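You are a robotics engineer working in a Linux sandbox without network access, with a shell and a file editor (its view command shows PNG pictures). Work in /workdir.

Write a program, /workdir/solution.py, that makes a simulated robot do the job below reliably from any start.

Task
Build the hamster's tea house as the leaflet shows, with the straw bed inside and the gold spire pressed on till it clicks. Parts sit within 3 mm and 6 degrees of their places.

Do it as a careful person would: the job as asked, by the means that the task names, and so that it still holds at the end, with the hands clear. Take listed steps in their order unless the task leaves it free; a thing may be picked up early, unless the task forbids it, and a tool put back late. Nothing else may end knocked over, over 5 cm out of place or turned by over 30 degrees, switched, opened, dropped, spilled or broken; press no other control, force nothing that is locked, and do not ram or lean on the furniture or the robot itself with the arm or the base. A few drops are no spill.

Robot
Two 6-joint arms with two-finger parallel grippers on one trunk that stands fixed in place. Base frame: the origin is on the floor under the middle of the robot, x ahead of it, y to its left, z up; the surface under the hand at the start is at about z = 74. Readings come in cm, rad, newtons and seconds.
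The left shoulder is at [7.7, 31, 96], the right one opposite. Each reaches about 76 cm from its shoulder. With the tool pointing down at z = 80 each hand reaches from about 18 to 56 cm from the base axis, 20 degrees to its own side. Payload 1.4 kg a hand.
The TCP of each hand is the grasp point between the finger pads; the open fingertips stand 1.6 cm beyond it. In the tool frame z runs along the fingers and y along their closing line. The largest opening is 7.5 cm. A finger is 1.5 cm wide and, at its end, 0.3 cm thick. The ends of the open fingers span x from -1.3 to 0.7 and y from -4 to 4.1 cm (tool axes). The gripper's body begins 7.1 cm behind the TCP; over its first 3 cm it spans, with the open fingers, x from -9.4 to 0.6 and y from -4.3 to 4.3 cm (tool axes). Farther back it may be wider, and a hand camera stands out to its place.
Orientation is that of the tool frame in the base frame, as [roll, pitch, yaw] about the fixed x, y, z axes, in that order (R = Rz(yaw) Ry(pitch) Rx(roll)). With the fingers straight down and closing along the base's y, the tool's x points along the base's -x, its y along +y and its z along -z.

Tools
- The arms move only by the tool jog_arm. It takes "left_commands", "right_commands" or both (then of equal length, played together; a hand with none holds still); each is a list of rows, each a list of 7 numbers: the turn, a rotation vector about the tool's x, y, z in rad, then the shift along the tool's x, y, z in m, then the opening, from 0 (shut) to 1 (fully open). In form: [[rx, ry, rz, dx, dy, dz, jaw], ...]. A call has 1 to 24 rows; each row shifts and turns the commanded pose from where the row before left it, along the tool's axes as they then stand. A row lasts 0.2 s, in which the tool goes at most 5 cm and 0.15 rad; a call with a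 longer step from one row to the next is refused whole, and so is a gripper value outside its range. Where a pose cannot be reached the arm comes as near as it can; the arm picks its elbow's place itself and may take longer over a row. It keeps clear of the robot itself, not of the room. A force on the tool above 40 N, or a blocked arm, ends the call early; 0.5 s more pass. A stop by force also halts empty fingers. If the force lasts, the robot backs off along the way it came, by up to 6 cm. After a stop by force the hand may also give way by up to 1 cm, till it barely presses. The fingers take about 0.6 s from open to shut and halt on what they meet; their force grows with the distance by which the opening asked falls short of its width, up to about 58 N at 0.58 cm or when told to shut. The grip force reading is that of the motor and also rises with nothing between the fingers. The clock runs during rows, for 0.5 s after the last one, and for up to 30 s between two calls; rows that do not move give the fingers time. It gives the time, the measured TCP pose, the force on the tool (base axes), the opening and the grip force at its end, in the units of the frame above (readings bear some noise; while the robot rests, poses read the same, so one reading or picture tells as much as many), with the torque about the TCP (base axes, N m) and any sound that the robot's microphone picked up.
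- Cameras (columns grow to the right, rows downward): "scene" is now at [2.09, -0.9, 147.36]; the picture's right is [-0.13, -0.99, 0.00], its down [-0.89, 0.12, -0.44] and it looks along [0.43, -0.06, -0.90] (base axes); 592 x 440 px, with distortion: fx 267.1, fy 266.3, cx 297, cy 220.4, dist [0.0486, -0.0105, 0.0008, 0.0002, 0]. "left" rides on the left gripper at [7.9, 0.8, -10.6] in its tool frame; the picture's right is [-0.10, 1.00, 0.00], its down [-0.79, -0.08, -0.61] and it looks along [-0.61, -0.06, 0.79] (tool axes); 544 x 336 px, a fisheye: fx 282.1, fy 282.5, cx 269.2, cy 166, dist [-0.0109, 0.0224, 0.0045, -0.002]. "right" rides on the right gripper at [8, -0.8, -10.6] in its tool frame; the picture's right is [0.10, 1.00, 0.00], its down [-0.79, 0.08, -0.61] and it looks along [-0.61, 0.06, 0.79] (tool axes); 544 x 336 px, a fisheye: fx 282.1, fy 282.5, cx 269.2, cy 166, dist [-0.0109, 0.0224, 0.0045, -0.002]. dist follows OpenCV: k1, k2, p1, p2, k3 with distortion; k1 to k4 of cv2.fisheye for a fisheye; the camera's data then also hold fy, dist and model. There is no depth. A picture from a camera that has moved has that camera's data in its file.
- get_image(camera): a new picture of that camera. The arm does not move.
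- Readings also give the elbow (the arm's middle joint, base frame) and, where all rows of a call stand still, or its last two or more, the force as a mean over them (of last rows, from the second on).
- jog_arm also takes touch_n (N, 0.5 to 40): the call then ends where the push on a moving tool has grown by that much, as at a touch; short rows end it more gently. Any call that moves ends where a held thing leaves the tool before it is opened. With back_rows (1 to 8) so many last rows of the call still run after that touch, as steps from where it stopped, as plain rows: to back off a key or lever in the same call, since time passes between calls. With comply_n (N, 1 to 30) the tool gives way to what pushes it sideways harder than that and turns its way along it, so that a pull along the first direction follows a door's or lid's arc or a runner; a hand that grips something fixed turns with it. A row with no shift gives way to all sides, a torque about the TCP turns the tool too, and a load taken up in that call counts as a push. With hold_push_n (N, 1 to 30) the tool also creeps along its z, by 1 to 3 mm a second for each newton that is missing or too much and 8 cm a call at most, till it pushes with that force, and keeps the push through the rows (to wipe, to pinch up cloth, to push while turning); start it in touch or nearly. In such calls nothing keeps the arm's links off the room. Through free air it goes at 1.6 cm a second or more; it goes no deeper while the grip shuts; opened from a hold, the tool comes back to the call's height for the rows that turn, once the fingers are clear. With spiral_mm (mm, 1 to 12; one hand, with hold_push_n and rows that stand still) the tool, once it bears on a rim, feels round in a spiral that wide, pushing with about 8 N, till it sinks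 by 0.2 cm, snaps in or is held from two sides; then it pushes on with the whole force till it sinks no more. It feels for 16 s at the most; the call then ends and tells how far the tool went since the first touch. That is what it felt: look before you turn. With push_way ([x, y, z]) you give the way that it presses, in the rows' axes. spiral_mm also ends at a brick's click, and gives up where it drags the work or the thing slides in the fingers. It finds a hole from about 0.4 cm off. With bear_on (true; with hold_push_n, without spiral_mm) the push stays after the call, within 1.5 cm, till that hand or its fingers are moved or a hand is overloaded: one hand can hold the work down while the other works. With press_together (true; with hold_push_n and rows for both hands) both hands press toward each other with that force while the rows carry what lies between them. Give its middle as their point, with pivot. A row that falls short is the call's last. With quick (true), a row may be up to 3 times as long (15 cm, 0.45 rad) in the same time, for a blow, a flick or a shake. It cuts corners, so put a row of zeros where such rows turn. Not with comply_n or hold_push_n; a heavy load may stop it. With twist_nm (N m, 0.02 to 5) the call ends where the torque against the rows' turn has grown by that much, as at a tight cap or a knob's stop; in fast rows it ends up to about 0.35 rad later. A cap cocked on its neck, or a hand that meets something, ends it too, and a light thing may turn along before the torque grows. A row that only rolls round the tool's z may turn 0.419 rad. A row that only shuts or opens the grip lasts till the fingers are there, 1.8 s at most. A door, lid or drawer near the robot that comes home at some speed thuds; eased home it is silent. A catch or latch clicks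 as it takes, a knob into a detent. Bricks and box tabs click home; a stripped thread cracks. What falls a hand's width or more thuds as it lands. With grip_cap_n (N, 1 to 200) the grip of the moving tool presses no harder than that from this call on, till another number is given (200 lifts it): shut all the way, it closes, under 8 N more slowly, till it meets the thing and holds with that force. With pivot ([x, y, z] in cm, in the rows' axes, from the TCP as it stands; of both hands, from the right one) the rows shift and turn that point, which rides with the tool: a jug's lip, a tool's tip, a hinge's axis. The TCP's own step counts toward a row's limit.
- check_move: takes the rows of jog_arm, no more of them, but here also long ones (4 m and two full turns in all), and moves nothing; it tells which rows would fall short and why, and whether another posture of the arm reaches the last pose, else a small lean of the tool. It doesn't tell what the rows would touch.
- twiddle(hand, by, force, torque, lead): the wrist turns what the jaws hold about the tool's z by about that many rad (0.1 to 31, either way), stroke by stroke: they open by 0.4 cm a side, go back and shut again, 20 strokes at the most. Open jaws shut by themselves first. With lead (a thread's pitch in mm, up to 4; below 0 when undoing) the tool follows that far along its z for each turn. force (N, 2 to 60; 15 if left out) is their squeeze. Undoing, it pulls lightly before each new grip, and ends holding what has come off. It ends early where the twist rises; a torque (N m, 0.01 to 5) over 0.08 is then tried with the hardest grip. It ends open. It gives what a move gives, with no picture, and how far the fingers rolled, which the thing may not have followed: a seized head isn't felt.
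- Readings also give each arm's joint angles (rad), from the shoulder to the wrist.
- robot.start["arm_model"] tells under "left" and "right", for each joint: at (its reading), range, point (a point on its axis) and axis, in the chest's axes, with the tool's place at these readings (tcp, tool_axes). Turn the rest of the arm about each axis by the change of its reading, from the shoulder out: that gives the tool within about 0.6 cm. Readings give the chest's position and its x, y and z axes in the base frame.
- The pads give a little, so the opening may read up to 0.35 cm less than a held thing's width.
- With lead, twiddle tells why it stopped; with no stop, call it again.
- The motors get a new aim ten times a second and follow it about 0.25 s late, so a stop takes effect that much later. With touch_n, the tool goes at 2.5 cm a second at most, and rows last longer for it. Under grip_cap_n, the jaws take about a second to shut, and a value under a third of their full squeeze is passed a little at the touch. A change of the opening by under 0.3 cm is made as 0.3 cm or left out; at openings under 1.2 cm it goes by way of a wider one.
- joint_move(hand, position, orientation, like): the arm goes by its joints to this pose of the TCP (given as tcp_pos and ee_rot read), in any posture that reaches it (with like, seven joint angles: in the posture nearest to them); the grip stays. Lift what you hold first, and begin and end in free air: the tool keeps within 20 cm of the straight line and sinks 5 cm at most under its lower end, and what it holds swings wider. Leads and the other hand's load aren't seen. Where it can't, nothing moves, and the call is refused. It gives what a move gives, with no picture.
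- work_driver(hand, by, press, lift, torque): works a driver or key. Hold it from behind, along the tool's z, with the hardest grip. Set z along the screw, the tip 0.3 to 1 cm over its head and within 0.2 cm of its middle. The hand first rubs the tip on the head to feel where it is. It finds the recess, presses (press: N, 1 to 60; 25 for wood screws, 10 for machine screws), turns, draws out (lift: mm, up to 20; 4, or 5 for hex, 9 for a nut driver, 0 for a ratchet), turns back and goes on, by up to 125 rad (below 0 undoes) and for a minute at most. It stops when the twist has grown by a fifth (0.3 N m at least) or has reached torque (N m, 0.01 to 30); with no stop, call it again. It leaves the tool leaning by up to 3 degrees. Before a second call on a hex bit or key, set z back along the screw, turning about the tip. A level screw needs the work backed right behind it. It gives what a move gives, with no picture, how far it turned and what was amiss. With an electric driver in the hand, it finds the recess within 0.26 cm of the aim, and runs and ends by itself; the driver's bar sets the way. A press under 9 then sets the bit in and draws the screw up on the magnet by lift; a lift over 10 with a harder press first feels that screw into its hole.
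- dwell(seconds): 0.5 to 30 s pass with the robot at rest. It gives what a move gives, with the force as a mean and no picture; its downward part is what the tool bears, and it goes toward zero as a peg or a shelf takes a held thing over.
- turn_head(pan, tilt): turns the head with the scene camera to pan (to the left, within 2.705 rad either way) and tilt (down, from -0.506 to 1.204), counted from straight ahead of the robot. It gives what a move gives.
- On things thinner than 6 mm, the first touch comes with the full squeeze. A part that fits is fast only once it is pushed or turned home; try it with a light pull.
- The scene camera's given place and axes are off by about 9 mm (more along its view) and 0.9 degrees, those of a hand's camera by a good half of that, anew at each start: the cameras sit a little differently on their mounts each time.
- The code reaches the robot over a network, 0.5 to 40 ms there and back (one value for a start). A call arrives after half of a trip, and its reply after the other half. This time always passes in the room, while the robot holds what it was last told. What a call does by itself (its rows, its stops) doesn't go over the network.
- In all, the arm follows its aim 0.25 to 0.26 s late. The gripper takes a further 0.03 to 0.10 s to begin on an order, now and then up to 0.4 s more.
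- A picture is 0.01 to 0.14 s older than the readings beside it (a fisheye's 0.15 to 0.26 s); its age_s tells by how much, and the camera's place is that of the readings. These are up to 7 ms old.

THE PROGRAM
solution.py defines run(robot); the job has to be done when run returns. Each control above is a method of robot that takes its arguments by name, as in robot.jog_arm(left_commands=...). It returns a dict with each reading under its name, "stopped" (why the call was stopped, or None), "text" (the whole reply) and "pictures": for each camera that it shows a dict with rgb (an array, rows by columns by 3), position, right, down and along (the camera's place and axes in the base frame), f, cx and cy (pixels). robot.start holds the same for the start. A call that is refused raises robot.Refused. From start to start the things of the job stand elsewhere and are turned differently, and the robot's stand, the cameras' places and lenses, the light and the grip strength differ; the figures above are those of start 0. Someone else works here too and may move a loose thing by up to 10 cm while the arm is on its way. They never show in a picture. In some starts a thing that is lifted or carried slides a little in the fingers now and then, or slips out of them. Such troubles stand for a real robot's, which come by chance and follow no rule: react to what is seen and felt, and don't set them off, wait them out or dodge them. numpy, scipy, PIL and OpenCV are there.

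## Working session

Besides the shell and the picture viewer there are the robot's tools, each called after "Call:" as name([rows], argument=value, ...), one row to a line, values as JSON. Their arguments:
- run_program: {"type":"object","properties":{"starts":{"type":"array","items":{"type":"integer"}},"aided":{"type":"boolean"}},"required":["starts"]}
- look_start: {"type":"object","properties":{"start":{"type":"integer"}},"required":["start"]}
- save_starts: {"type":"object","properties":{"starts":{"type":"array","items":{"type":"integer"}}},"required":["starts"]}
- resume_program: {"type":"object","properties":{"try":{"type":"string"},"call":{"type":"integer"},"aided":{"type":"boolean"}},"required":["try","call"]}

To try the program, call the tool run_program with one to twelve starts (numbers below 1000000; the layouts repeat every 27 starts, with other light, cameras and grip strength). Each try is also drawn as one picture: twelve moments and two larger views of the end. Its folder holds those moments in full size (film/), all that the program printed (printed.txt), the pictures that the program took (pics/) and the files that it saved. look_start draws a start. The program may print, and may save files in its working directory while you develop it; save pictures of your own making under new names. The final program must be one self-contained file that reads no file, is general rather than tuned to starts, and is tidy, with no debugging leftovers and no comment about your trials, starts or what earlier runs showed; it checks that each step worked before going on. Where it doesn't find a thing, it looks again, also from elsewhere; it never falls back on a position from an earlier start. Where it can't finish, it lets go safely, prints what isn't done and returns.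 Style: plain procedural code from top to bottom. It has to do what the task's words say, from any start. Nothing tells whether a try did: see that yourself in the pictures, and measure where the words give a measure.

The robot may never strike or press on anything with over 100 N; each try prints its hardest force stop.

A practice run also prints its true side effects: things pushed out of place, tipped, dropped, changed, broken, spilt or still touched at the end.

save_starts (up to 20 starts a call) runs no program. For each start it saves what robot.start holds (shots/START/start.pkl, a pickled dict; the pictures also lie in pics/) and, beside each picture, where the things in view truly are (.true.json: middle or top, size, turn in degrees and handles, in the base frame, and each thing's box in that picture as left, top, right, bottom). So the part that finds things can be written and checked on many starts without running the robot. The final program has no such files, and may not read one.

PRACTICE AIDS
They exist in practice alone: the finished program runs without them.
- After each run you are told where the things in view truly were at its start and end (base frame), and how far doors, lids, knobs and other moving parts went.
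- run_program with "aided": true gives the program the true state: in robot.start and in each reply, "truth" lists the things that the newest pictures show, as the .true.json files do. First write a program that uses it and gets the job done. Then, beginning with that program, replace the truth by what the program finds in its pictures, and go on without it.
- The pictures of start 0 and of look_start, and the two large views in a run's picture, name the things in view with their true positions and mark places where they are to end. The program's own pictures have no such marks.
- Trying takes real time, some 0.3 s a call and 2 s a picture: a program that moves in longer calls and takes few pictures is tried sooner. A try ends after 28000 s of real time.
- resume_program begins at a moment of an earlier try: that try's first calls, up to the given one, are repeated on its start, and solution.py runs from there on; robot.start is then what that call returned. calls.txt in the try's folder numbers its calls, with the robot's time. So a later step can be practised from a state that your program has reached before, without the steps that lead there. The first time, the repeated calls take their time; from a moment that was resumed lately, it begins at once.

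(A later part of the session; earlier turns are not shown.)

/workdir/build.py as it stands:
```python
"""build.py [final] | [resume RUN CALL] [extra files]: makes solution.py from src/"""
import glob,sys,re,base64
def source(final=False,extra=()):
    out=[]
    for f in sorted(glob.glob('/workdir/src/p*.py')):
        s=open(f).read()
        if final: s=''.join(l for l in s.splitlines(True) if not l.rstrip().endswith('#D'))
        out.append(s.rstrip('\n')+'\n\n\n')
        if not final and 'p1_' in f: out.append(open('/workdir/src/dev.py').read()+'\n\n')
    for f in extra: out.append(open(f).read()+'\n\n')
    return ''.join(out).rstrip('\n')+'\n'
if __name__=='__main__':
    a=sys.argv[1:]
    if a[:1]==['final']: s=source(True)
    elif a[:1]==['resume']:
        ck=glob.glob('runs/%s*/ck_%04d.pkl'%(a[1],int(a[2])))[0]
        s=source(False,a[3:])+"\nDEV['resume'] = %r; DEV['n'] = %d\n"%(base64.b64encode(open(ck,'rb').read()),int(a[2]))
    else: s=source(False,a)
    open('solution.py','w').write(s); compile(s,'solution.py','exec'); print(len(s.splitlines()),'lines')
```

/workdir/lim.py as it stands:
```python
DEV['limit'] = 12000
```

```bash
cd /workdir; cat src/p8_place.py src/p9_job.py
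```

```text
# ---------------------------------------------------------------- putting in place

SHOULDER = np.eye(6)[1]
STIFFNESS = np.array([80, 80, 80, 10, 10, 10]) * 100.0  # N cm per rad


def over(arm, seat, height=0.0):
    """The tool's pose that has the held part at this height over the seat."""
    return chain(lifted(seat, height), undo((arm['held']['R'], arm['held']['t'])))


def lead_point(arm):
    """The point of the held part that meets the seat first, in the tool's frame."""
    return arm['held']['R'] @ arm['held']['kind']['entry'] + arm['held']['t']


def height_over(arm, seat):
    return -difference(over(arm, seat), world(arm['tool']), lead_point(arm))[2]


def seat_for(arm, seats):
    """The seat that is easiest to reach with the part as it is held, or None."""
    part = arm['held']
    costs = [strain(arm, over(arm, seat), seat[2] + HOVER) + 0.8 * seat[3] for seat in seats]
    for k in np.argsort(costs)[:40]:
        there = node(*seats[k][:2], part['model'])
        if costs[k] < np.inf and finger_room(arm, over(arm, seats[k]), there, arm['width'], obstacles(part))[0] < np.inf:
            return seats[k]
    return None


def watch(arm, seat):
    """Brings the other hand to where its camera sees the held part go into the seat, across the holder's own view."""
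    part, watcher = arm['held'], other(arm)
    sort = part['kind']
    if watcher['held'] is not None:
        return [arm]
    poses = [over(arm, seat, height) for height in (0, seat[2] + HOVER)]
    entry = seat[1] + sort['entry'] + seat[2] * Z
    points = entry + np.array([[x, y, z] for x in SIGNS for y in SIGNS for z in (0.3, 1.5)]) * [sort['span'], sort['span'], 1]
    pose = viewpoint(watcher, points, obstacles(part) + arm['fingers'] + arm['body'], (24, 28, 33, 39, 46, 53),
                     (35, 25, 45, 55, 15, 5), entry - world(arm['eye'])[1], [joints_for(arm, pose)[0] for pose in poses])
    log('watch', pose and show(pose))  #D
    if pose is None:
        return [arm]
    travel(watcher, pose)
    if watcher['gap'] < 6:
        set_jaws(watcher, 7.5)
    return [arm, watcher]


def look_at_load(arms, scale):
    """Finds how the part sits between the pads, where it may have slid or swivelled."""
    part = arms[0]['held']
    spread = leeway((0.2, 0.04, 0.2), (0.8, 2 if part['kind'] is SPIRE else 4, 3 if part['kind'] is TOP_ROOF else 0.8))
    return look(arms, part, scale * spread, Z, 4 + 8 * scale)[0]


def on_arc(arm, seat, height):
    """The tool's pose at a height over a seat's mouth, on the arc by which the shoulder alone lowers the part into it."""
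    q = joints_for(arm, over(arm, seat, seat[2] - 0.05))[0]
    rate = difference(tool_pose(arm, q + 1e-3 * SHOULDER), tool_pose(arm, q), lead_point(arm))[2] * 1e3
    return tool_pose(arm, q + (height + 0.05) / rate * SHOULDER)


def line_up(arms, seat, height, coarse):
    """Brings the held part to a height over its seat's mouth, as the cameras see it."""
    arm = arms[0]
    slack = np.array([0.09 if coarse else 0.06, 0.2, 1.0, np.clip(4 / arm['held']['kind']['span'], 0.6, 2)])
    for turn in range(6):
        goal, point = over(arm, seat, seat[2] + height) if coarse else on_arc(arm, seat, height), lead_point(arm)
        log('line up', coarse, turn, difference(goal, world(arm['tool']), point) * [1, 1, 1, 57, 57, 57])  #D
        if turn and not joint_step(arm, goal, point, 1.5 * slack).any():
            return
        if joints_for(arm, over(arm, seat, seat[2] + height))[1] < 0.2:
            raise Trouble('the seat is out of reach with this grip')
        if turn == 0 and height_over(arm, seat) > seat[2] + height + 1:
            glide(arm, lifted(goal, 0.3), 0.8)
        trim(arm, goal, point, slack * [1, 1, 1.3, 1] if turn else slack * [1.6, 1, 0.7, 1])
        look_at_load(arms, 0.4)
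    if np.linalg.norm(difference(goal, world(arm['tool']), lead_point(arm))[:2]) > 0.4:
        raise Trouble('the %s cannot be lined up' % arm['held']['kind']['name'])


def lower(arm, seat):
    """Lets the held part down, by small taps till it has entered the seat or they fail, and then with a light push.
    Gives the height at which it has come to rest."""
    point, stick = lead_point(arm), arm['stick'].copy()
    stalled, least = 0, np.inf
    while stalled < 9:
        height = height_over(arm, seat)
        stalled, least = stalled + 1 if height > least - 0.03 else 0, min(least, height)
        log('  lower', height, difference(over(arm, seat), world(arm['tool']), point) * [1, 1, 1, 57, 57, 57], 'F', S['reply'][arm['name'] + '_contact_force'])  #D
        if height < 0.03:
            break
        if height > seat[2] - 0.25:
            step = joint_step(arm, on_arc(arm, seat, height - seat[2] - 0.14), point, (0.09, 0.05, 2, 2))
            if stalled < 4:
                tap(arm, step)
            else:
                nudge(arm, step + 0.004 * SHOULDER, 2.0)
        else:
            goal = over(arm, seat, max(height - (0.35 if height > seat[2] - 0.8 or height < 1 else 0.8), -0.15))
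            nudge(arm, joint_step(arm, goal, point, (0.15, 0.1, 1.5, 1.5)), 2.0)
    arm['stick'] = stick
    return height


def clicked():
    return 'snap' in S['heard'] or 'click' in S['heard']


def unhand(arm):
    """Opens the fingers where they are."""
    part, arm['held'] = arm['held'], None
    rest(arm)
    if part is not None:
        attach(part, None)
    set_jaws(arm, max(arm['gap'], arm['width']) + 1.2)


def grip_firmly(arm):
    """Grips a part that stands in its seat anew, if the hold is weak or so low that the fingers would bear on its base."""
    part = arm['held']
    R, t = world(part)
    lowest = ((hand_points(arm, arm['q'], arm['gap'])[0] - t) @ R[:, 2]).min()
    log('lowest', lowest, S['reply'][arm['name'] + '_grip_force'])  #D
    if lowest < 0.2 or S['reply'][arm['name'] + '_grip_force'] < 42:
        unhand(arm)
        trim(arm, lifted(world(arm['tool']), max(0.55 - lowest, 0)), FINGER_END * Z, (0.08, 0.1, 2, 2))
        attach(part, arm['tool'])
        arm['held'] = part
        set_jaws(arm, 0, grip_cap_n=FULL_GRIP)
        log('gap', arm['gap'], 'force', S['reply'][arm['name'] + '_grip_force'])  #D


def press(arm, seat):
    """Pushes the held part straight down, harder and harder, till it clicks or the fingers slide down it."""
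    part = arm['held']
    stood = world(part)
    grip_firmly(arm)
    for force in range(4, 36, 2):
        give = -force * joint_slopes(arm, lead_point(arm))[2] / STIFFNESS
        if (clicked() or height_over(arm, seat) < -0.5 - 0.012 * force
                or not command(arm, [arm['q'] + give + np.clip(give, -FRICTION, FRICTION)] * 2)):
            break
        log('  press', force, height_over(arm, seat), difference(over(arm, seat), world(arm['tool']), lead_point(arm)) * [1, 1, 1, 57, 57, 57], 'F', S['reply'][arm['name'] + '_contact_force'], clicked())  #D
    rest(arm)
    if height_over(arm, seat) < 0:
        part['R'], part['t'] = chain(undo(world(arm['tool'])), (stood[0], np.r_[stood[1][:2], seat[1][2]]))


def insert(arms, seat):
    """Lines the held part up and lowers it. Where it catches on the rim, it is lifted and tried a little to the side."""
    arm, S['heard'], mouth = arms[0], '', seat[2]
    pins = arm['held']['kind']['pins'] * (mouth > 1)
    for aside in [np.zeros(3)] * 2 + list(lathe((0.08, 0), n=6)[[0, 3, 1, 4, 2, 5]]):
        aimed = (seat[0], seat[1] + aside, mouth, seat[3])
        if pins:
            line_up(arms, aimed, pins + 0.4, True)
        line_up(arms, aimed, 0.45, False)
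        lower(arm, aimed)
        look_at_load(arms, 0.4)
        height = height_over(arm, seat)
        log('lowered', height, difference(seat, world(arm['held'])) * [1, 1, 1, 57, 57, 57])  #D
        for _ in range(2 if arm['held']['kind'] is SPIRE and height < seat[2] - 0.12 else 0):
            if not clicked():
                press(arm, seat)
        if clicked() if arm['held']['kind'] is SPIRE else height < np.interp(seat[2], (0.3, 1, 7), (0.18, 0.35, 0.7)):
            return
        mouth = np.clip(height, seat[2], seat[2] + 0.3)
        rise(arm, max(mouth + pins + 1 - height, 0.5), 0.5)
        anchor(arm)
        look_at_load(arms, 1)
    raise Trouble('the %s does not go in' % arm['held']['kind']['name'])


def let_go(arm):
    unhand(arm)
    rise(arm, 4, 0.8)


def set_down(arm, seat):
    """Puts the held part on the mat."""
    part = arm['held']
    look_at_load([arm], 1)
    glide(arm, over(arm, seat, 0.8), 0.8)
    trim(arm, over(arm, seat, 0.5), lead_point(arm), (0.3, 0.2, 1.5, 3))
    lower(arm, seat)
    let_go(arm)
    if part['R'][2, 2] > 0.9:
        part['R'], part['t'] = on_mat(part['kind'], rotm(np.cross(part['R'][:, 2], Z)) @ part['R'], middle_of(part) * [1, 1, 0])
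    if not recheck(arm, part, True):
        raise Trouble('the %s has rolled away' % part['kind']['name'])


def sits(arms, part, seat):
    """Whether the cameras see a part in its place, and not stuck on its way down."""
    home = part['R'], part['t'] = lifted(seat, -seat[3])
    views, share = look(arms, part, leeway(0.1, 1.2), home[1])
    for height in np.arange(seat[3], 0.3, -0.4):
        best, part['R'], part['t'] = dict(part), *lifted(home, height)
        stuck = fit_widening(part, views, [part], leeway(0.12, 1.2), part['t'], 6, 3, (1,))
        log('  stuck at', height, stuck, part['t'][2] - home[1][2])  #D
        if stuck > max(share + 0.1, 0.6):
            share = stuck
        else:
            part.update(best)
    miss = difference(home, world(part))
    log('placed', share, miss * [1, 1, 1, 57, 57, 57])  #D
    part['fixed'] = share > 0.3
    return share > 0.3 and np.linalg.norm(miss[:3]) < 0.28 and np.degrees(np.linalg.norm(miss[3:])) < 4


def stays(arms, part, seat):
    """Whether a part that has been let go sits in its place, as the hands see it from where they are or from elsewhere."""
    if sits(arms, part, seat):
        return True
    top = seat[1] + (part['model']['hi'][:, 2].max() - seat[3]) * Z
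    for slopes in ((50, 40, 60), (25, 35, 15)):
        arm = eye_on(part, top, slopes, seat[0][:, 1])
        if arm is not None and sits([arm], part, seat):
            return True
    return False


def place(arm, seat, base):
    """Takes the held part to a seat, which is on the board or on a base, and sees that it stays there."""
    part = arm['held']
    travel(arm, over(arm, seat, seat[2] + HOVER))
    if not seat[2]:
        return set_down(arm, seat)
    arms = watch(arm, seat)
    views = look_at_load(arms, 1)
    if base is not None:
        on_base = chain(undo(world(base)), seat)
        fit_widening(base, views, [base], leeway((0.1, 0.1, 0.05), (0.5, 0.5, 1)), base['t'], 6, 3, (1,))
        seat = (*chain(world(base), on_base), *seat[2:])
    try:
        insert(arms, seat)
    except Trouble:
        if holding(arm):  # otherwise the part may yet have dropped into its seat
            raise
    let_go(arm)
    if not stays(arms, part, seat):
        raise Trouble('the %s has not stayed in its place' % part['kind']['name'])
    if part['kind'] is SPIRE and not clicked():
        raise Trouble('the spire has not clicked')
# ---------------------------------------------------------------- the job

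def new_part(sort, at=None):
    """A part in its holder, or one that has yet to be found."""
    part = node(t=(0, 0, -50) if at is None else at, model=sort['model'])
    part.update(kind=sort, fixed=at is not None, lost=at is None, built=False, failures=[])
    S['things'].append(part)
    return part


def set_board(board):
    """Takes the board's pose in the robot's frame into each arm's faults."""
    R, t = undo(board)
    S['backdrop'] = [node(R, t, CHEST)]  # what could be mistaken for parts
    for arm in S['arms']:
        arm['fault'][0], arm['fault'][6:9] = rotv(R)[2], R @ arm['foot'] + t - arm['foot']
    take_readings(S['reply'])


def set_up(robot):
    S.update(robot=robot, reply=robot.start, heard='', gain={}, scene=node(), room=[node(model=TABLE), node(model=ROOM_WALL)],
             arms=[new_arm(robot.start, 'left', 1), new_arm(robot.start, 'right', -1)],
             things=[dict(node(model=model), fixed=True) for model in (board_model(), floor_model())])
    S['parts'] = dict(
        bed=[new_part(BED)], posts=[new_part(POST, at) for at in POST_HOLDERS],
        paper=[new_part(LONG_WALL, PAPER_HOLDER)], doorway=[new_part(LONG_WALL, DOOR_HOLDER)],
        windows=[new_part(SHORT_WALL, at) for at in WINDOW_HOLDERS], railings=[new_part(RAIL, at) for at in RAIL_HOLDERS],
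        wide_roof=[new_part(WIDE_ROOF)], storey=[new_part(STOREY)], top_roof=[new_part(TOP_ROOF)], spire=[new_part(SPIRE)])
    set_board((np.eye(3), np.array([45, 0, MAT_HEIGHT])))


def survey():
    """Finds the board and tells the hands where they are."""
    first = [make_view(S['robot'].start['pictures'][arm['name']], arm['name'], arm['eye']) for arm in S['arms']]
    for arm in S['arms']:
        anchor(arm)
        set_jaws(arm, 7.5)
        if not follow(arm, paced(straight(arm, world(arm['tool']), parked(arm)), 3.5)):
            raise Trouble('the %s arm was stopped' % arm['name'])
    for pan, tilt in ((0, 1.05), (0.3, 0.9), (-0.3, 0.9), (0, 0.7)):
        S['robot'].turn_head(pan=pan, tilt=tilt)
        S['robot'].dwell(seconds=0.5)
        board = find_board(S['robot'].get_image(camera='scene')['pictures']['scene'])
        if board is not None:
            break
    else:
        raise Trouble('the mat with the kit is not to be seen')
    set_board(board)
    find_leaflet(scene_view())
    for arm, start_view in zip(S['arms'], first):
        for y in (4, 14, -4):
            travel(arm, viewpoint(arm, np.array([[0, y * arm['side'], DECK]]), [], (32, 35), (70, 60, 50)))
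            rest(arm, 3)
            if calibrate(arm, [start_view, take_view(arm['name'], arm['eye'])]) > 0.6 and look([arm])[0][0]['share'] > 0.3:
                break
        else:
            raise Trouble('the %s hand does not recognise the board' % arm['name'])
        park(arm)


def take_stock():
    """Notes where the loose parts lie. What the head's camera does not show plainly, a hand's camera looks for."""
    view, loose = scene_view(), [S['parts'][name][0] for name in ('wide_roof', 'top_roof', 'storey', 'bed', 'spire')]
    unsure = [part for part in loose if not spot(view, part, 0.6)]
    snap([view], outline(view, sights(), S['things'], 3), 'scene')  #D
    for part in unsure:
        try:
            locate(part)
        except Trouble as trouble:
            print('Left for later:', trouble)


def steps():
    """The leaflet's steps: a part, what it goes on (the board if nothing is named), its turn and place on that, and how deep."""
    parts = S['parts']
    todo = [(parts['bed'][0], None, 0, (MIDDLE, 0, DECK), 0.3)]
    todo += [(post, None, 0, at, 1.0) for post, at in zip(parts['posts'], POST_HOLES)]
    todo += [(wall, None, np.pi / 2, (MIDDLE, y, DECK), 7.2) for wall, y in zip(parts['windows'], (-SIDE, SIDE))]
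    todo += [(parts['doorway'][0], None, 0, (FRONT, 0, DECK), 7.2), (parts['paper'][0], None, 0, (BACK, 0, DECK), 7.2)]
    todo += [(rail, None, 0, (VERANDA, y, 0.2), 1.0) for rail, y in zip(parts['railings'], (5, -5))]
    return todo + [(parts['wide_roof'][0], None, 0, (MIDDLE, 0, DECK + 6.55), 1.0),
                   (parts['storey'][0], parts['wide_roof'][0], 0, (0, 0, 1.2), 1.7),
                   (parts['top_roof'][0], parts['storey'][0], 0, (0, 0, 2.8), 0.8),
                   (parts['spire'][0], parts['top_roof'][0], 0, (0, 0, 4.2), 0.9)]


def resting_places(part):
    return [seat for _, seats in stations(part)[:100] for seat in seats]


def recover():
    """After a step has gone wrong: draws the hands up, and gives up a part that is no longer between the fingers."""
    for arm in S['arms']:
        part = arm['held']
        if part is not None and holding(arm):
            rise(arm, 2, 0.8)
        elif part is not None or arm['jaw'] == 0:
            let_go(arm)
            if part is not None and np.linalg.norm((part['t'] - part['from'][1])[:2]) < 1:
                part['R'], part['t'], part['fixed'] = part['from']
            elif part is not None:
                (part['R'], part['t']), part['lost'] = on_mat(part['kind'], part['R'], part['t'] * [1, 1, 0]), True


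def bring(part, seats, base=None):
    """Brings a part to one of the seats, by way of others where it has to be gripped anew."""
    setbacks, upset = 0, False
    for _ in range(14):
        try:
            if upset:
                recover()
                upset = False
            arm = next((arm for arm in S['arms'] if arm['held'] is part), None)
            if arm is None:
                arm = pick(part, seats)
            else:
                look_at_load([arm], 1)
                seat = None if setbacks in (3, 6) else seat_for(arm, seats)
                arm['bound'] = seat or seat_for(arm, resting_places(part)) or arm['bound']
            arrived = any(np.array_equal(arm['bound'][1], seat[1]) for seat in seats)
            place(arm, arm['bound'], base if arrived else None)
            part['failures'], aside = [], other(arm)['held']
            if aside is not None:
                bring(aside, aside['holder'])
            if arrived:
                return
        except Trouble as trouble:
            log('TROUBLE', trouble)  #D
            setbacks, upset = setbacks + 1, True
            if setbacks > 7:
                raise
    raise Trouble('the %s cannot be brought to its place' % part['kind']['name'])


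def lay_down(arm):
    """Lets go of a part safely: in a holder or on a free spot if one can be reached, else on what lies under it."""
    part = arm['held']
    seat = seat_for(arm, resting_places(part))
    try:
        if seat is not None:
            place(arm, seat, None)
    except Trouble:
        recover()
    if arm['held'] is not None:
        R, t = world(part)
        points = part['kind']['skin'] @ R.T + t
        air = (points[:, 2] - ground(t, 2 * part['kind']['radius'], obstacles(part))(points)).min()
        glide(arm, lifted(world(arm['tool']), 0.2 - air), 0.8)
        let_go(arm)


def empty_hands():
    for arm in S['arms']:
        if arm['held'] is not None:
            lay_down(arm)


def clear_the_way(part, later):
    """Moves a loose part to a free place now, if the house, the mat or the later parts will be in the way of gripping it."""
    things, S['things'] = S['things'], S['things'][:2] + [node(model=HOUSE)] + later
    hemmed_in = not part['lost'] and any_grip(part, 16) is None
    S['things'] = things
    log('hemmed in', part['kind']['name'], hemmed_in)  #D
    try:
        if hemmed_in and resting_places(part):
            bring(part, resting_places(part))
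    except Trouble as trouble:
        print('Left for later:', trouble)
        recover()
        empty_hands()


def install(part, base, yaw, at, depth):
    """A wall is let go before it is quite down. It slides the rest of the way, and only if it runs in both grooves."""
    pose = chain(world(base or node()), (rz(yaw), np.array(at, float)))
    drops = (2, 3, 4.5) if depth > 5 else (0,)
    bring(part, [seat for drop in drops for seat in seats_at(part['kind'], pose, depth, drop)], base)
    part['built'] = True


def withdraw():
    """Leaves both hands empty and clear of the work."""
    for action in (recover, empty_hands, lambda: park(S['arms'][0]), lambda: park(S['arms'][1])):
        try:
            action()
        except (Trouble, S['robot'].Refused) as trouble:
            print('While withdrawing:', trouble)


def run(robot):
    robot = Recorder(robot)  #D
    cv2.setNumThreads(1)
    set_up(robot)
    try:
        survey()
        take_stock()
        checkpoint('surveyed')  #D
        late = [step[0] for step in steps()[-3:]]
        for k in (2, 1, 0):
            clear_the_way(late[k], late[k + 1:])
        for step in steps():
            S['next'] = sum(step[0]['built'] for step in steps()); checkpoint('step %d %s' % (S['next'], step[0]['kind']['name']))  #D
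            install(*step)
        print('The tea house is built.')
    except (Trouble, robot.Refused) as trouble:
        log(traceback.format_exc())  #D
        print('Stopped: %s. Not in place: %s.' % (trouble, ', '.join(step[0]['kind']['name'] for step in steps() if not step[0]['built'])))
    withdraw()
    view = scene_view(); snap([view], outline(view, sights(), S['things'], 3), 'end'); checkpoint('end')  #D
```

```bash
cd /workdir; python3 build.py lim.py; python3 -m pyflakes solution.py 2>&1 | head
```

```text
2252 lines
python3.13: No module named pyflakes
```

Call:
run_program(starts=[78,129,117,111,113,115,120,126,122,110,119,121])

```text
start 78: the program ran to its end; ended at 1218 s after 903 calls; force stops 0; side effects: none; picture: runs/032_start78/film.png
truly, at the start (base frame, cm): straw bed block middle [22.7, -11.9, 76.3], turned 124.0 degrees; grooved corner post middle [49.1, 9.0, 80.3], turned -90.0 degrees; grooved corner post middle [49.1, 14.8, 80.3], turned -90.0 degrees; grooved corner post middle [49.1, 20.6, 80.3], turned -90.0 degrees; grooved corner post middle [49.1, 26.4, 80.3], turned -90.0 degrees; paper-paned wall middle [42.5, 21.0, 79.2], turned -90.0 degrees; round-window wall middle [29.1, 13.5, 79.2], turned -90.0 degrees; round-window wall middle [29.1, 24.5, 79.2], turned -90.0 degrees; doorway wall middle [36.5, 12.5, 79.2], turned -90.0 degrees; wide lower roof middle [43.5, -29.0, 77.1], turned -90.0 degrees; red upper storey middle [34.6, -50.4, 76.7], turned -172.0 degrees; pointed top roof middle [23.0, -25.3, 78.2], turned -164.0 degrees; veranda railing middle [34.8, -41.5, 77.5], turned -90.0 degrees; veranda railing middle [29.3, -41.5, 77.5], turned -90.0 degrees; gold roof spire middle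 [34.5, -37.1, 76.4], turned -2.0 degrees; tea house floor middle [37.3, -9.0, 76.4], turned -90.0 degrees
truly, at the end (base frame, cm): straw bed block middle [38.7, -9.1, 77.5], turned 90.0 degrees; grooved corner post middle [43.0, -14.4, 80.5], turned 180.0 degrees; grooved corner post middle [34.6, -14.4, 80.5], turned 180.0 degrees; grooved corner post middle [43.0, -3.6, 80.5], turned -90.0 degrees; grooved corner post middle [34.6, -3.6, 80.5], turned 180.0 degrees; round-window wall middle [38.8, -14.4, 80.4], turned 180.0 degrees; round-window wall middle [38.8, -3.6, 80.4], turned -180.0 degrees; doorway wall middle [34.6, -9.0, 80.4], turned -90.0 degrees; wide lower roof middle [38.8, -9.0, 84.8], turned -90.0 degrees; red upper storey middle [38.8, -8.9, 86.4], turned -90.0 degrees; pointed top roof middle [38.7, -8.9, 89.9], turned -1.0 degrees; veranda railing middle [30.6, -4.0, 77.7], turned 90.0 degrees; veranda railing middle [30.6, -14.0, 77.7], turned 90.0 degrees; gold roof spire middle [38.7, -8.9, 93.2], turned -180.0 degrees; tea house floor middle [37.3, -9.0, 76.4], turned -90.0 degrees; tea house kit board middle [37.3, -9.0, 75.4], turned -90.0 degrees
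The tea house is built.

start 129: the program ran to its end; ended at 1362 s after 1068 calls; force stops 0; side effects: none; picture: runs/032_start129/film.png
truly, at the start (base frame, cm): straw bed block middle [38.5, 11.0, 76.3], turned 153.0 degrees; grooved corner post middle [64.1, 24.0, 80.3], turned -90.0 degrees; grooved corner post middle [64.1, 29.8, 80.3], turned -90.0 degrees; grooved corner post middle [64.1, 35.6, 80.3], turned -90.0 degrees; grooved corner post middle [64.1, 41.4, 80.3], turned -90.0 degrees; paper-paned wall middle [57.5, 36.0, 79.2], turned -90.0 degrees; round-window wall middle [44.1, 28.5, 79.2], turned -90.0 degrees; round-window wall middle [44.1, 39.5, 79.2], turned -90.0 degrees; doorway wall middle [51.5, 27.5, 79.2], turned -90.0 degrees; wide lower roof middle [58.5, -14.0, 77.1], turned -90.0 degrees; red upper storey middle [38.5, -19.6, 77.5], turned -27.0 degrees; pointed top roof middle [37.9, -2.0, 78.2], turned -88.0 degrees; veranda railing middle [49.8, -26.5, 77.5], turned -90.0 degrees; veranda railing middle [44.3, -26.5, 77.5], turned -90.0 degrees; gold roof spire middle [46.4, -32.4, 76.4], turned 146.0 degrees; tea house floor middle [52.3, 6.0, 76.4], turned -90.0 degrees
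truly, at the end (base frame, cm): straw bed block middle [53.7, 6.1, 77.5], turned 90.0 degrees; grooved corner post middle [58.0, 0.6, 80.5], turned -90.0 degrees; grooved corner post middle [49.6, 0.6, 80.5], turned -91.0 degrees; grooved corner post middle [58.0, 11.4, 80.5], turned -90.0 degrees; grooved corner post middle [49.6, 11.4, 80.5], turned -90.0 degrees; paper-paned wall middle [58.0, 6.0, 80.4], turned -90.0 degrees; round-window wall middle [53.8, 0.6, 80.4], turned 0.0 degrees; round-window wall middle [53.8, 11.4, 80.4], turned 180.0 degrees; doorway wall middle [49.6, 5.9, 80.4], turned -89.0 degrees; wide lower roof middle [53.8, 6.0, 84.8], turned -90.0 degrees; red upper storey middle [53.8, 6.1, 86.4], turned 0.0 degrees; pointed top roof middle [53.8, 6.1, 89.9], turned -90.0 degrees; veranda railing middle [45.6, 11.0, 77.7], turned -90.0 degrees; veranda railing middle [45.6, 1.0, 77.7], turned -90.0 degrees; gold roof spire middle [53.8, 6.1, 93.2], turned 169.0 degrees
The tea house is built.

start 117: the program ran to its end; ended at 1502 s after 1116 calls; force stops 0; side effects: none; picture: runs/032_start117/film.png
truly, at the start (base frame, cm): straw bed block middle [33.9, 11.0, 76.3], turned 124.0 degrees; grooved corner post middle [59.1, 9.0, 80.3], turned -90.0 degrees; grooved corner post middle [59.1, 14.8, 80.3], turned -90.0 degrees; grooved corner post middle [59.1, 20.6, 80.3], turned -90.0 degrees; grooved corner post middle [59.1, 26.4, 80.3], turned -90.0 degrees; paper-paned wall middle [52.5, 21.0, 79.2], turned -90.0 degrees; round-window wall middle [39.1, 13.5, 79.2], turned -90.0 degrees; round-window wall middle [39.1, 24.5, 79.2], turned -90.0 degrees; doorway wall middle [46.5, 12.5, 79.2],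 turned -90.0 degrees; wide lower roof middle [57.9, -46.4, 76.8], turned 77.0 degrees; red upper storey middle [42.5, -50.4, 76.7], turned -82.0 degrees; pointed top roof middle [38.8, -25.5, 78.2], turned -90.0 degrees; veranda railing middle [44.8, -41.5, 77.5], turned -90.0 degrees; veranda railing middle [39.3, -41.5, 77.5], turned -90.0 degrees; gold roof spire middle [34.2, -18.8, 76.4], turned 11.0 degrees; tea house floor middle [47.3, -9.0, 76.4], turned -90.0 degrees
truly, at the end (base frame, cm): straw bed block middle [48.7, -9.0, 77.5], turned 90.0 degrees; grooved corner post middle [53.0, -14.3, 80.5], turned -90.0 degrees; grooved corner post middle [44.6, -14.3, 80.5], turned 180.0 degrees; grooved corner post middle [53.0, -3.5, 80.5], turned -90.0 degrees; grooved corner post middle [44.6, -3.6, 80.5], turned -90.0 degrees; round-window wall middle [48.8, -14.3, 80.4], turned 180.0 degrees; round-window wall middle [48.8, -3.5, 80.4], turned 0.0 degrees; doorway wall middle [44.6, -8.9, 80.4], turned -90.0 degrees; wide lower roof middle [48.8, -8.9, 84.8], turned 90.0 degrees; red upper storey middle [48.8, -8.9, 86.4], turned 0.0 degrees; pointed top roof middle [48.7, -8.9, 89.9], turned -90.0 degrees; veranda railing middle [40.6, -4.0, 77.7], turned 90.0 degrees; veranda railing middle [40.6, -13.9, 77.7], turned 90.0 degrees; gold roof spire middle [48.7, -8.9, 93.2], turned 130.0 degrees
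The tea house is built.

start 111: the program ran to its end; ended at 2042 s after 1746 calls; force stops 0; side effects: none; picture: runs/032_start111/film.png
truly, at the start (base frame, cm): straw bed block middle [31.1, 2.4, 75.8], turned -162.0 degrees; grooved corner post middle [59.1, 19.0, 80.3], turned -90.0 degrees; grooved corner post middle [59.1, 24.8, 80.3], turned -90.0 degrees; grooved corner post middle [59.1, 30.6, 80.3], turned -90.0 degrees; grooved corner post middle [59.1, 36.4, 80.3], turned -90.0 degrees; paper-paned wall middle [52.5, 31.0, 79.2], turned -90.0 degrees; round-window wall middle [39.1, 23.5, 79.2], turned -90.0 degrees; round-window wall middle [39.1, 34.5, 79.2], turned -90.0 degrees; doorway wall middle [46.5, 22.5, 79.2], turned -90.0 degrees; wide lower roof middle [53.5, -19.0, 77.1], turned -90.0 degrees; red upper storey middle [42.4, -40.0, 76.9], turned -73.0 degrees; pointed top roof middle [35.2, -17.4, 78.2], turned -180.0 degrees; veranda railing middle [44.8, -31.5, 77.5], turned -90.0 degrees; veranda railing middle [39.3, -31.5, 77.5], turned -90.0 degrees; gold roof spire middle [49.8, -31.5, 76.4], turned -72.0 degrees; tea house floor middle [47.3, 1.0, 76.4], turned -90.0 degrees
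truly, at the end (base frame, cm): straw bed block middle [49.0, 1.0, 77.5], turned 90.0 degrees; grooved corner post middle [53.1, -4.5, 80.5], turned -90.0 degrees; grooved corner post middle [44.7, -4.5, 80.5], turned -90.0 degrees; grooved corner post middle [53.1, 6.3, 80.5], turned -90.0 degrees; grooved corner post middle [44.7, 6.3, 80.5], turned -90.0 degrees; paper-paned wall middle [53.1, 0.9, 80.4], turned -90.0 degrees; round-window wall middle [48.9, -4.5, 80.4], turned 0.0 degrees; doorway wall middle [44.7, 0.9, 80.4], turned -90.0 degrees; wide lower roof middle [48.9, 0.9, 84.8], turned -90.0 degrees; red upper storey middle [49.0, 0.8, 86.4], turned 0.0 degrees; pointed top roof middle [49.0, 0.8, 89.9], turned -90.0 degrees; veranda railing middle [40.7, 6.0, 77.7], turned -90.0 degrees; veranda railing middle [40.7, -4.0, 77.7], turned -90.0 degrees; gold roof spire middle [49.0, 0.8, 93.2], turned -50.0 degrees
The tea house is built.

start 113: the program ran to its end; ended at 1570 s after 1242 calls; force stops 0; side effects: none; picture: runs/032_start113/film.png
truly, at the start (base frame, cm): straw bed block middle [27.4, 20.8, 76.3], turned -70.0 degrees; grooved corner post middle [54.1, 24.0, 80.3], turned -90.0 degrees; grooved corner post middle [54.1, 29.8, 80.3], turned -90.0 degrees; grooved corner post middle [54.1, 35.6, 80.3], turned -90.0 degrees; grooved corner post middle [54.1, 41.4, 80.3], turned -90.0 degrees; paper-paned wall middle [47.5, 36.0, 79.2], turned -90.0 degrees; round-window wall middle [34.1, 28.5, 79.2], turned -90.0 degrees; round-window wall middle [34.1, 39.5, 79.2], turned -90.0 degrees; doorway wall middle [41.5, 27.5, 79.2], turned -90.0 degrees; wide lower roof middle [48.5, -14.0, 77.1],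 turned -90.0 degrees; red upper storey middle [46.2, -31.8, 77.5], turned 0.0 degrees; pointed top roof middle [27.9, -11.7, 78.2], turned -103.0 degrees; veranda railing middle [39.8, -26.5, 77.5], turned -90.0 degrees; veranda railing middle [34.3, -26.5, 77.5], turned -90.0 degrees; gold roof spire middle [32.7, -36.0, 74.7], turned -80.0 degrees; tea house floor middle [42.3, 6.0, 76.4], turned -90.0 degrees
truly, at the end (base frame, cm): straw bed block middle [43.8, 6.1, 77.5], turned -90.0 degrees; grooved corner post middle [48.1, 0.7, 80.5], turned -90.0 degrees; grooved corner post middle [39.7, 0.7, 80.5], turned -91.0 degrees; grooved corner post middle [48.1, 11.5, 80.5], turned -90.0 degrees; grooved corner post middle [39.7, 11.5, 80.5], turned -90.0 degrees; paper-paned wall middle [48.1, 6.0, 80.4], turned 90.0 degrees; round-window wall middle [43.8, 0.6, 80.4], turned 0.0 degrees; round-window wall middle [43.8, 11.5, 80.4], turned 180.0 degrees; doorway wall middle [39.7, 6.0, 80.4], turned -90.0 degrees; wide lower roof middle [43.9, 6.1, 84.8], turned -90.0 degrees; red upper storey middle [43.9, 6.1, 86.4], turned 0.0 degrees; pointed top roof middle [43.9, 6.2, 89.9], turned -90.0 degrees; veranda railing middle [35.7, 11.1, 77.7], turned -90.0 degrees; veranda railing middle [35.7, 1.1, 77.7], turned -90.0 degrees; gold roof spire middle [43.9, 6.2, 93.2], turned -31.0 degrees
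The tea house is built.

start 115: the program ran to its end; ended at 1250 s after 957 calls; force stops 0; side effects: none; picture: runs/032_start115/film.png
truly, at the start (base frame, cm): straw bed block middle [34.5, 8.0, 76.3], turned -126.0 degrees; grooved corner post middle [59.1, 24.0, 80.3], turned -90.0 degrees; grooved corner post middle [59.1, 29.8, 80.3], turned -90.0 degrees; grooved corner post middle [59.1, 35.6, 80.3], turned -90.0 degrees; grooved corner post middle [59.1, 41.4, 80.3], turned -90.0 degrees; paper-paned wall middle [52.5, 36.0, 79.2], turned -90.0 degrees; round-window wall middle [39.1, 28.5, 79.2], turned -90.0 degrees; round-window wall middle [39.1, 39.5, 79.2], turned -90.0 degrees; doorway wall middle [46.5, 27.5, 79.2], turned -90.0 degrees; wide lower roof middle [59.7, -33.4, 76.6], turned -2.0 degrees; red upper storey middle [33.1, -30.3, 77.5], turned -155.0 degrees; pointed top roof middle [34.0, -10.8, 78.2], turned -78.0 degrees; veranda railing middle [44.8, -26.5, 77.5], turned -90.0 degrees; veranda railing middle [39.3, -26.5, 77.5], turned -90.0 degrees; gold roof spire middle [47.4, -31.6, 76.4], turned -23.0 degrees; tea house floor middle [47.3, 6.0, 76.4], turned -90.0 degrees
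truly, at the end (base frame, cm): straw bed block middle [48.8, 6.1, 77.5], turned -90.0 degrees; grooved corner post middle [53.1, 0.7, 80.5], turned -90.0 degrees; grooved corner post middle [44.7, 0.6, 80.5], turned -91.0 degrees; grooved corner post middle [53.0, 11.5, 80.5], turned -90.0 degrees; grooved corner post middle [44.6, 11.5, 80.5], turned -90.0 degrees; paper-paned wall middle [53.1, 6.1, 80.4], turned 91.0 degrees; round-window wall middle [48.9, 0.7, 80.4], turned -180.0 degrees; round-window wall middle [48.9, 11.5, 80.4], turned -179.0 degrees; doorway wall middle [44.6, 6.1, 80.4], turned -89.0 degrees; wide lower roof middle [48.8, 6.0, 84.8], turned 90.0 degrees; red upper storey middle [48.9, 6.0, 86.4], turned -89.0 degrees; pointed top roof middle [48.9, 6.0, 89.9], turned -89.0 degrees; veranda railing middle [40.6, 11.0, 77.7], turned -90.0 degrees; veranda railing middle [40.7, 1.1, 77.7], turned -90.0 degrees; gold roof spire middle [48.9, 6.0, 93.2], turned 106.0 degrees
The tea house is built.

start 120: the program ran to its end; ended at 1387 s after 1055 calls; force stops 0; side effects: none; picture: runs/032_start120/film.png
truly, at the start (base frame, cm): straw bed block middle [42.4, 21.9, 76.3], turned 169.0 degrees; grooved corner post middle [54.1, 9.0, 80.3], turned -90.0 degrees; grooved corner post middle [54.1, 14.8, 80.3], turned -90.0 degrees; grooved corner post middle [54.1, 20.6, 80.3], turned -90.0 degrees; grooved corner post middle [54.1, 26.4, 80.3], turned -90.0 degrees; paper-paned wall middle [47.5, 21.0, 79.2], turned -90.0 degrees; round-window wall middle [34.1, 13.5, 79.2], turned -90.0 degrees; round-window wall middle [34.1, 24.5, 79.2], turned -90.0 degrees; doorway wall middle [41.5, 12.5, 79.2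], turned -90.0 degrees; wide lower roof middle [48.5, -29.0, 77.1], turned -90.0 degrees; red upper storey middle [45.5, -47.8, 77.5], turned -17.0 degrees; pointed top roof middle [29.8, -26.6, 78.2], turned -9.0 degrees; veranda railing middle [39.8, -41.5, 77.5], turned -90.0 degrees; veranda railing middle [34.3, -41.5, 77.5], turned -90.0 degrees; gold roof spire middle [39.0, -21.2, 76.4], turned -18.0 degrees; tea house floor middle [42.3, -9.0, 76.4], turned -90.0 degrees
truly, at the end (base frame, cm): grooved corner post middle [48.1, -14.4, 80.5], turned -180.0 degrees; grooved corner post middle [39.7, -14.4, 80.5], turned 180.0 degrees; grooved corner post middle [48.1, -3.6, 80.5], turned -90.0 degrees; grooved corner post middle [39.7, -3.6, 80.5], turned 180.0 degrees; round-window wall middle [43.9, -14.4, 80.4], turned 180.0 degrees; round-window wall middle [43.9, -3.6, 80.4], turned 0.0 degrees; doorway wall middle [39.7, -8.9, 80.4], turned -90.0 degrees; wide lower roof middle [43.9, -9.0, 84.8], turned -90.0 degrees; red upper storey middle [43.9, -9.0, 86.4], turned 1.0 degrees; pointed top roof middle [43.9, -9.0, 89.9], turned 1.0 degrees; veranda railing middle [35.7, -4.0, 77.7], turned 90.0 degrees; veranda railing middle [35.7, -14.0, 77.7], turned 90.0 degrees; gold roof spire middle [43.9, -9.0, 93.2], turned 160.0 degrees
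The tea house is built.

start 126: the program ran to its end; ended at 1421 s after 1030 calls; force stops 0; side effects: none; picture: runs/032_start126/film.png
truly, at the start (base frame, cm): straw bed block middle [28.2, -8.0, 76.3], turned -98.0 degrees; grooved corner post middle [54.1, 14.0, 80.3], turned -90.0 degrees; grooved corner post middle [54.1, 19.8, 80.3], turned -90.0 degrees; grooved corner post middle [54.1, 25.6, 80.3], turned -90.0 degrees; grooved corner post middle [54.1, 31.4, 80.3], turned -90.0 degrees; paper-paned wall middle [47.5, 26.0, 79.2], turned -90.0 degrees; round-window wall middle [34.1, 18.5, 79.2], turned -90.0 degrees; round-window wall middle [34.1, 29.5, 79.2], turned -90.0 degrees; doorway wall middle [41.5, 17.5, 79.2], turned -90.0 degrees; wide lower roof middle [48.5, -24.0, 77.1], turned -90.0 degrees; red upper storey middle [36.7, -23.3, 77.5], turned 20.0 degrees; pointed top roof middle [27.6, -40.2, 78.2], turned -173.0 degrees; veranda railing middle [39.8, -36.5, 77.5], turned -90.0 degrees; veranda railing middle [34.3, -36.5, 77.5], turned -90.0 degrees; gold roof spire middle [54.6, -4.7, 76.4], turned 19.0 degrees; tea house floor middle [42.3, -4.0, 76.4], turned -90.0 degrees
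truly, at the end (base frame, cm): straw bed block middle [43.7, -4.1, 77.5], turned -90.0 degrees; grooved corner post middle [48.0, -9.4, 80.5], turned -90.0 degrees; grooved corner post middle [39.6, -9.4, 80.5], turned 180.0 degrees; grooved corner post middle [48.0, 1.4, 80.5], turned -90.0 degrees; grooved corner post middle [39.6, 1.4, 80.5], turned -90.0 degrees; round-window wall middle [43.9, -9.4, 80.4], turned 180.0 degrees; round-window wall middle [43.8, 1.5, 80.4], turned 0.0 degrees; doorway wall middle [39.6, -4.0, 80.4], turned -90.0 degrees; wide lower roof middle [43.8, -4.0, 84.8], turned -90.0 degrees; red upper storey middle [43.7, -4.0, 86.4], turned -180.0 degrees; pointed top roof middle [43.7, -4.0, 89.9], turned 1.0 degrees; veranda railing middle [35.6, 1.1, 77.7], turned 90.0 degrees; veranda railing middle [35.6, -9.0, 77.7], turned 90.0 degrees; gold roof spire middle [43.7, -4.0, 93.2], turned 168.0 degrees
The tea house is built.

start 122: the program ran to its end; ended at 1282 s after 939 calls; force stops 0; side effects: none; picture: runs/032_start122/film.png
truly, at the start (base frame, cm): straw bed block middle [33.2, 35.0, 76.3], turned 97.0 degrees; grooved corner post middle [59.1, 29.0, 80.3], turned -90.0 degrees; grooved corner post middle [59.1, 34.8, 80.3], turned -90.0 degrees; grooved corner post middle [59.1, 40.6, 80.3], turned -90.0 degrees; grooved corner post middle [59.1, 46.4, 80.3], turned -90.0 degrees; paper-paned wall middle [52.5, 41.0, 79.2], turned -90.0 degrees; round-window wall middle [39.1, 33.5, 79.2], turned -90.0 degrees; round-window wall middle [39.1, 44.5, 79.2], turned -90.0 degrees; doorway wall middle [46.5, 32.5, 79.2], turned -90.0 degrees; wide lower roof middle [53.5, -9.0, 77.1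], turned -90.0 degrees; red upper storey middle [61.4, -28.4, 77.0], turned 179.0 degrees; pointed top roof middle [40.0, -5.7, 78.2], turned -90.0 degrees; veranda railing middle [44.8, -21.5, 77.5], turned -90.0 degrees; veranda railing middle [39.3, -21.5, 77.5], turned -90.0 degrees; gold roof spire middle [39.6, -14.9, 76.4], turned -45.0 degrees
truly, at the end (base frame, cm): straw bed block middle [48.8, 11.1, 77.5], turned -90.0 degrees; grooved corner post middle [53.0, 5.7, 80.5], turned -90.0 degrees; grooved corner post middle [44.6, 5.6, 80.5], turned -91.0 degrees; grooved corner post middle [53.1, 16.5, 80.5], turned -90.0 degrees; grooved corner post middle [44.6, 16.4, 80.5], turned -90.0 degrees; paper-paned wall middle [53.0, 11.0, 80.4], turned 90.0 degrees; round-window wall middle [48.9, 5.6, 80.4], turned -180.0 degrees; round-window wall middle [48.9, 16.4, 80.4], turned 180.0 degrees; doorway wall middle [44.6, 11.0, 80.4], turned 90.0 degrees; wide lower roof middle [48.8, 11.1, 84.8], turned -90.0 degrees; red upper storey middle [48.9, 11.2, 86.4], turned -90.0 degrees; pointed top roof middle [48.9, 11.2, 89.9], turned -90.0 degrees; veranda railing middle [40.6, 16.0, 77.7], turned -90.0 degrees; veranda railing middle [40.6, 6.1, 77.7], turned -90.0 degrees; gold roof spire middle [48.9, 11.2, 93.2], turned -137.0 degrees
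The tea house is built.

start 110: the program ran to its end; ended at 1888 s after 1371 calls; force stops 0; side effects: none; picture: runs/032_start110/film.png
truly, at the start (base frame, cm): straw bed block middle [36.7, 12.5, 76.0], turned -103.0 degrees; grooved corner post middle [64.1, 24.0, 80.3], turned -90.0 degrees; grooved corner post middle [64.1, 29.8, 80.3], turned -90.0 degrees; grooved corner post middle [64.1, 35.6, 80.3], turned -90.0 degrees; grooved corner post middle [64.1, 41.4, 80.3], turned -90.0 degrees; paper-paned wall middle [57.5, 36.0, 79.2], turned -90.0 degrees; round-window wall middle [44.1, 28.5, 79.2], turned -90.0 degrees; round-window wall middle [44.1, 39.5, 79.2], turned -90.0 degrees; doorway wall middle [51.5, 27.5, 79.2], turned -90.0 degrees; wide lower roof middle [58.5, -14.0, 77.1], turned -90.0 degrees; red upper storey middle [57.5, -34.7, 76.9], turned -117.0 degrees; pointed top roof middle [40.7, -16.7, 78.2], turned 86.0 degrees; veranda railing middle [49.8, -26.5, 77.5], turned -90.0 degrees; veranda railing middle [44.3, -26.5, 77.5], turned -90.0 degrees; gold roof spire middle [40.7, -1.1, 76.4], turned -2.0 degrees
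truly, at the end (base frame, cm): straw bed block middle [53.7, 6.0, 77.5], turned 90.0 degrees; grooved corner post middle [57.9, 0.6, 80.5], turned -90.0 degrees; grooved corner post middle [49.5, 0.6, 80.5], turned -90.0 degrees; grooved corner post middle [58.0, 11.4, 80.5], turned -90.0 degrees; grooved corner post middle [49.5, 11.4, 80.5], turned -90.0 degrees; paper-paned wall middle [65.9, 6.2, 75.9], turned -98.0 degrees; round-window wall middle [53.7, 0.6, 80.4], turned 0.0 degrees; round-window wall middle [53.7, 11.4, 80.4], turned 180.0 degrees; doorway wall middle [49.5, 5.9, 80.4], turned -90.0 degrees; wide lower roof middle [58.5, -14.0, 77.1], turned -90.0 degrees; red upper storey middle [57.5, -34.8, 76.9], turned -115.0 degrees; pointed top roof middle [40.7, -16.7, 78.2], turned 86.0 degrees; veranda railing middle [49.8, -26.5, 77.5], turned -90.0 degrees; veranda railing middle [44.3, -26.5, 77.5], turned -90.0 degrees; gold roof spire middle [40.7, -1.1, 76.4], turned -2.0 degrees
Stopped: the wall is nowhere to be seen. Not in place: wall, railing, railing, wide roof, storey, pointed roof, spire.

start 119: the program ran to its end; ended at 1437 s after 1004 calls; force stops 0; side effects: none; picture: runs/032_start119/film.png
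truly, at the start (base frame, cm): straw bed block middle [53.2, 34.6, 76.3], turned 5.0 degrees; grooved corner post middle [59.1, 14.0, 80.3], turned -90.0 degrees; grooved corner post middle [59.1, 19.8, 80.3], turned -90.0 degrees; grooved corner post middle [59.1, 25.6, 80.3], turned -90.0 degrees; grooved corner post middle [59.1, 31.4, 80.3], turned -90.0 degrees; paper-paned wall middle [52.5, 26.0, 79.2], turned -90.0 degrees; round-window wall middle [39.1, 18.5, 79.2], turned -90.0 degrees; round-window wall middle [39.1, 29.5, 79.2], turned -90.0 degrees; doorway wall middle [46.5, 17.5, 79.2], turned -90.0 degrees; wide lower roof middle [53.5, -24.0, 77.1], turned -90.0 degrees; red upper storey middle [59.4, -45.5, 76.7], turned 106.0 degrees; pointed top roof middle [38.8, -20.5, 78.2], turned -90.0 degrees; veranda railing middle [44.8, -36.5, 77.5], turned -90.0 degrees; veranda railing middle [39.3, -36.5, 77.5], turned -90.0 degrees; gold roof spire middle [33.3, -5.2, 76.4], turned 0.0 degrees
truly, at the end (base frame, cm): straw bed block middle [48.9, -4.1, 77.5], turned 90.0 degrees; grooved corner post middle [53.1, -9.4, 80.5], turned -90.0 degrees; grooved corner post middle [44.7, -9.4, 80.5], turned -180.0 degrees; grooved corner post middle [53.1, 1.5, 80.5], turned -90.0 degrees; grooved corner post middle [44.6, 1.4, 80.5], turned -90.0 degrees; paper-paned wall middle [53.1, -4.0, 80.4], turned -89.0 degrees; round-window wall middle [48.9, -9.4, 80.4], turned -180.0 degrees; round-window wall middle [48.9, 1.5, 80.4], turned 0.0 degrees; doorway wall middle [44.7, -4.0, 80.4], turned -90.0 degrees; wide lower roof middle [48.9, -3.9, 84.8], turned -90.0 degrees; red upper storey middle [48.9, -4.0, 86.4], turned 90.0 degrees; pointed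 top roof middle [49.0, -4.0, 89.9], turned -90.0 degrees; veranda railing middle [40.7, 1.0, 77.7], turned 90.0 degrees; veranda railing middle [40.7, -9.0, 77.7], turned 90.0 degrees; gold roof spire middle [49.0, -4.0, 93.2], turned 163.0 degrees
The tea house is built.

start 121: the program ran to its end; ended at 1395 s after 1058 calls; force stops 0; side effects: none; picture: runs/032_start121/film.png
truly, at the start (base frame, cm): straw bed block middle [37.5, 18.5, 76.3], turned -23.0 degrees; grooved corner post middle [59.1, 24.0, 80.3], turned -90.0 degrees; grooved corner post middle [59.1, 29.8, 80.3], turned -90.0 degrees; grooved corner post middle [59.1, 35.6, 80.3], turned -90.0 degrees; grooved corner post middle [59.1, 41.4, 80.3], turned -90.0 degrees; paper-paned wall middle [52.5, 36.0, 79.2], turned -90.0 degrees; round-window wall middle [39.1, 28.5, 79.2], turned -90.0 degrees; round-window wall middle [39.1, 39.5, 79.2], turned -90.0 degrees; doorway wall middle [46.5, 27.5, 79.2], turned -90.0 degrees; wide lower roof middle [53.5, -14.0, 77.1], turned -90.0 degrees; red upper storey middle [44.7, -35.2, 76.8], turned 55.0 degrees; pointed top roof middle [39.1, -12.1, 78.2], turned 21.0 degrees; veranda railing middle [44.8, -26.5, 77.5], turned -90.0 degrees; veranda railing middle [39.3, -26.5, 77.5], turned -90.0 degrees; gold roof spire middle [62.5, 4.5, 76.4], turned 69.0 degrees
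truly, at the end (base frame, cm): straw bed block middle [48.8, 6.0, 77.5], turned -90.0 degrees; grooved corner post middle [53.0, 0.6, 80.5], turned -90.0 degrees; grooved corner post middle [44.6, 0.7, 80.5], turned -90.0 degrees; grooved corner post middle [53.0, 11.5, 80.5], turned -90.0 degrees; grooved corner post middle [44.6, 11.5, 80.5], turned -90.0 degrees; paper-paned wall middle [53.0, 6.0, 80.4], turned -90.0 degrees; round-window wall middle [48.8, 0.7, 80.4], turned 0.0 degrees; round-window wall middle [48.8, 11.5, 80.4], turned 180.0 degrees; doorway wall middle [44.6, 6.1, 80.4], turned -90.0 degrees; wide lower roof middle [48.8, 6.0, 84.8], turned -90.0 degrees; red upper storey middle [48.9, 6.0, 86.4], turned 90.0 degrees; pointed top roof middle [48.9, 6.0, 89.9], turned 0.0 degrees; veranda railing middle [40.6, 11.0, 77.7], turned -90.0 degrees; veranda railing middle [40.6, 1.1, 77.7], turned -90.0 degrees; gold roof spire middle [48.9, 6.0, 93.2], turned 104.0 degrees
The tea house is built.
```

```bash
cd /workdir; cat sm.sh lg.sh; ./sm.sh 032 8
```

```text
#!/bin/bash
# sm.sh RUN : calls per step and troubles
for d in runs/$1*; do echo -n "${d##*start}: "; awk '/=====/{n=substr($1,2)+0; if(p!="") printf "%d%s ", n-p, (k>1?"(x" k ")":""); p=n; k=0} /\] lowered/{k++} /TROUBLE|STOP|REFUSED/{t=t "\n      " substr($0,1,110)} END{print "| real " r t} /===== end/{r=$(NF-2)}' $d/log.txt | head -${2:-8}; done
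#!/bin/bash
# lg.sh RUN from to [exclude pattern]
awk -F'[][]' -v a=$2 -v b=$3 '/^\[[0-9]+\]/{on=($2+0>=a && $2+0<=b)} on' runs/$1*/log.txt | grep -v "guess\|  camera\|${4:-  miss}" | sed 's/np.float64//g; s/array//g; s/  */ /g; s/\[ /[/g; s/ \]/]/g; s/[(),]//g' | cut -c1-${5:-170}
110: 0 66 71 44 63 56 62 57 69 839(x5) | real 2732.21
      [842] TROUBLE the wall has not stayed in its place
      [920] TROUBLE the wall is nowhere to be seen
      [993] TROUBLE the wall is nowhere to be seen
      [1066] TROUBLE the wall is nowhere to be seen
      [1139] TROUBLE the wall is nowhere to be seen
      [1217] TROUBLE the wall is nowhere to be seen
      [1291] TROUBLE the wall is nowhere to be seen
111: 0 102(x2) 47 45 45 82(x2) 76 59 62 60 62 59 45 50 56 853(x18) | real 5114.45
      [1304] TROUBLE the spire does not go in
      [1620] TROUBLE the spire does not go in
113: 0 57 68 44 44 46 74 62 54 60 92(x2) 62 52 52 47 397(x6) | real 3221.15
      [872] TROUBLE there is no way to grip the spire
115: 0 47 52 42 48 49 65 57 58 57 48 85(x2) 81(x2) 60 49 121 | real 2384.98
117: 0 50 104(x2) 68 49 101(x2) 62 81 72 110 52 56 46 47 49 138 | real 2612.81
119: 0 47 47 54 49 51 56 84 58 54 49 58 43 56 54 206 | real 2501.14
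120: 0 52 101(x2) 46 60 88(x2) 57 70 75 62 63 82(x2) 58 45 61 104 | real 2540.65
121: 53 47 52 56 51 50 67 52 57 92 62 82(x2) 71 55 54 119 | real 2505.15
122: 0 49 49 54 51 43 69 61 61 52 50 71 47 94 44 100 | real 2292.79
126: 56 55 62 53 44 53 67 70 59 58 59 55 42 50 57 152 | real 2520.58
129: 0 42 84 56 52 54 56 71 54 139(x2) 56 101(x2) 49 49 56 111 | real 2473.35
78: 0 40 57 49 49 52 55 71 54 71 56 58 48 45 55 112 | real 2227.57
```

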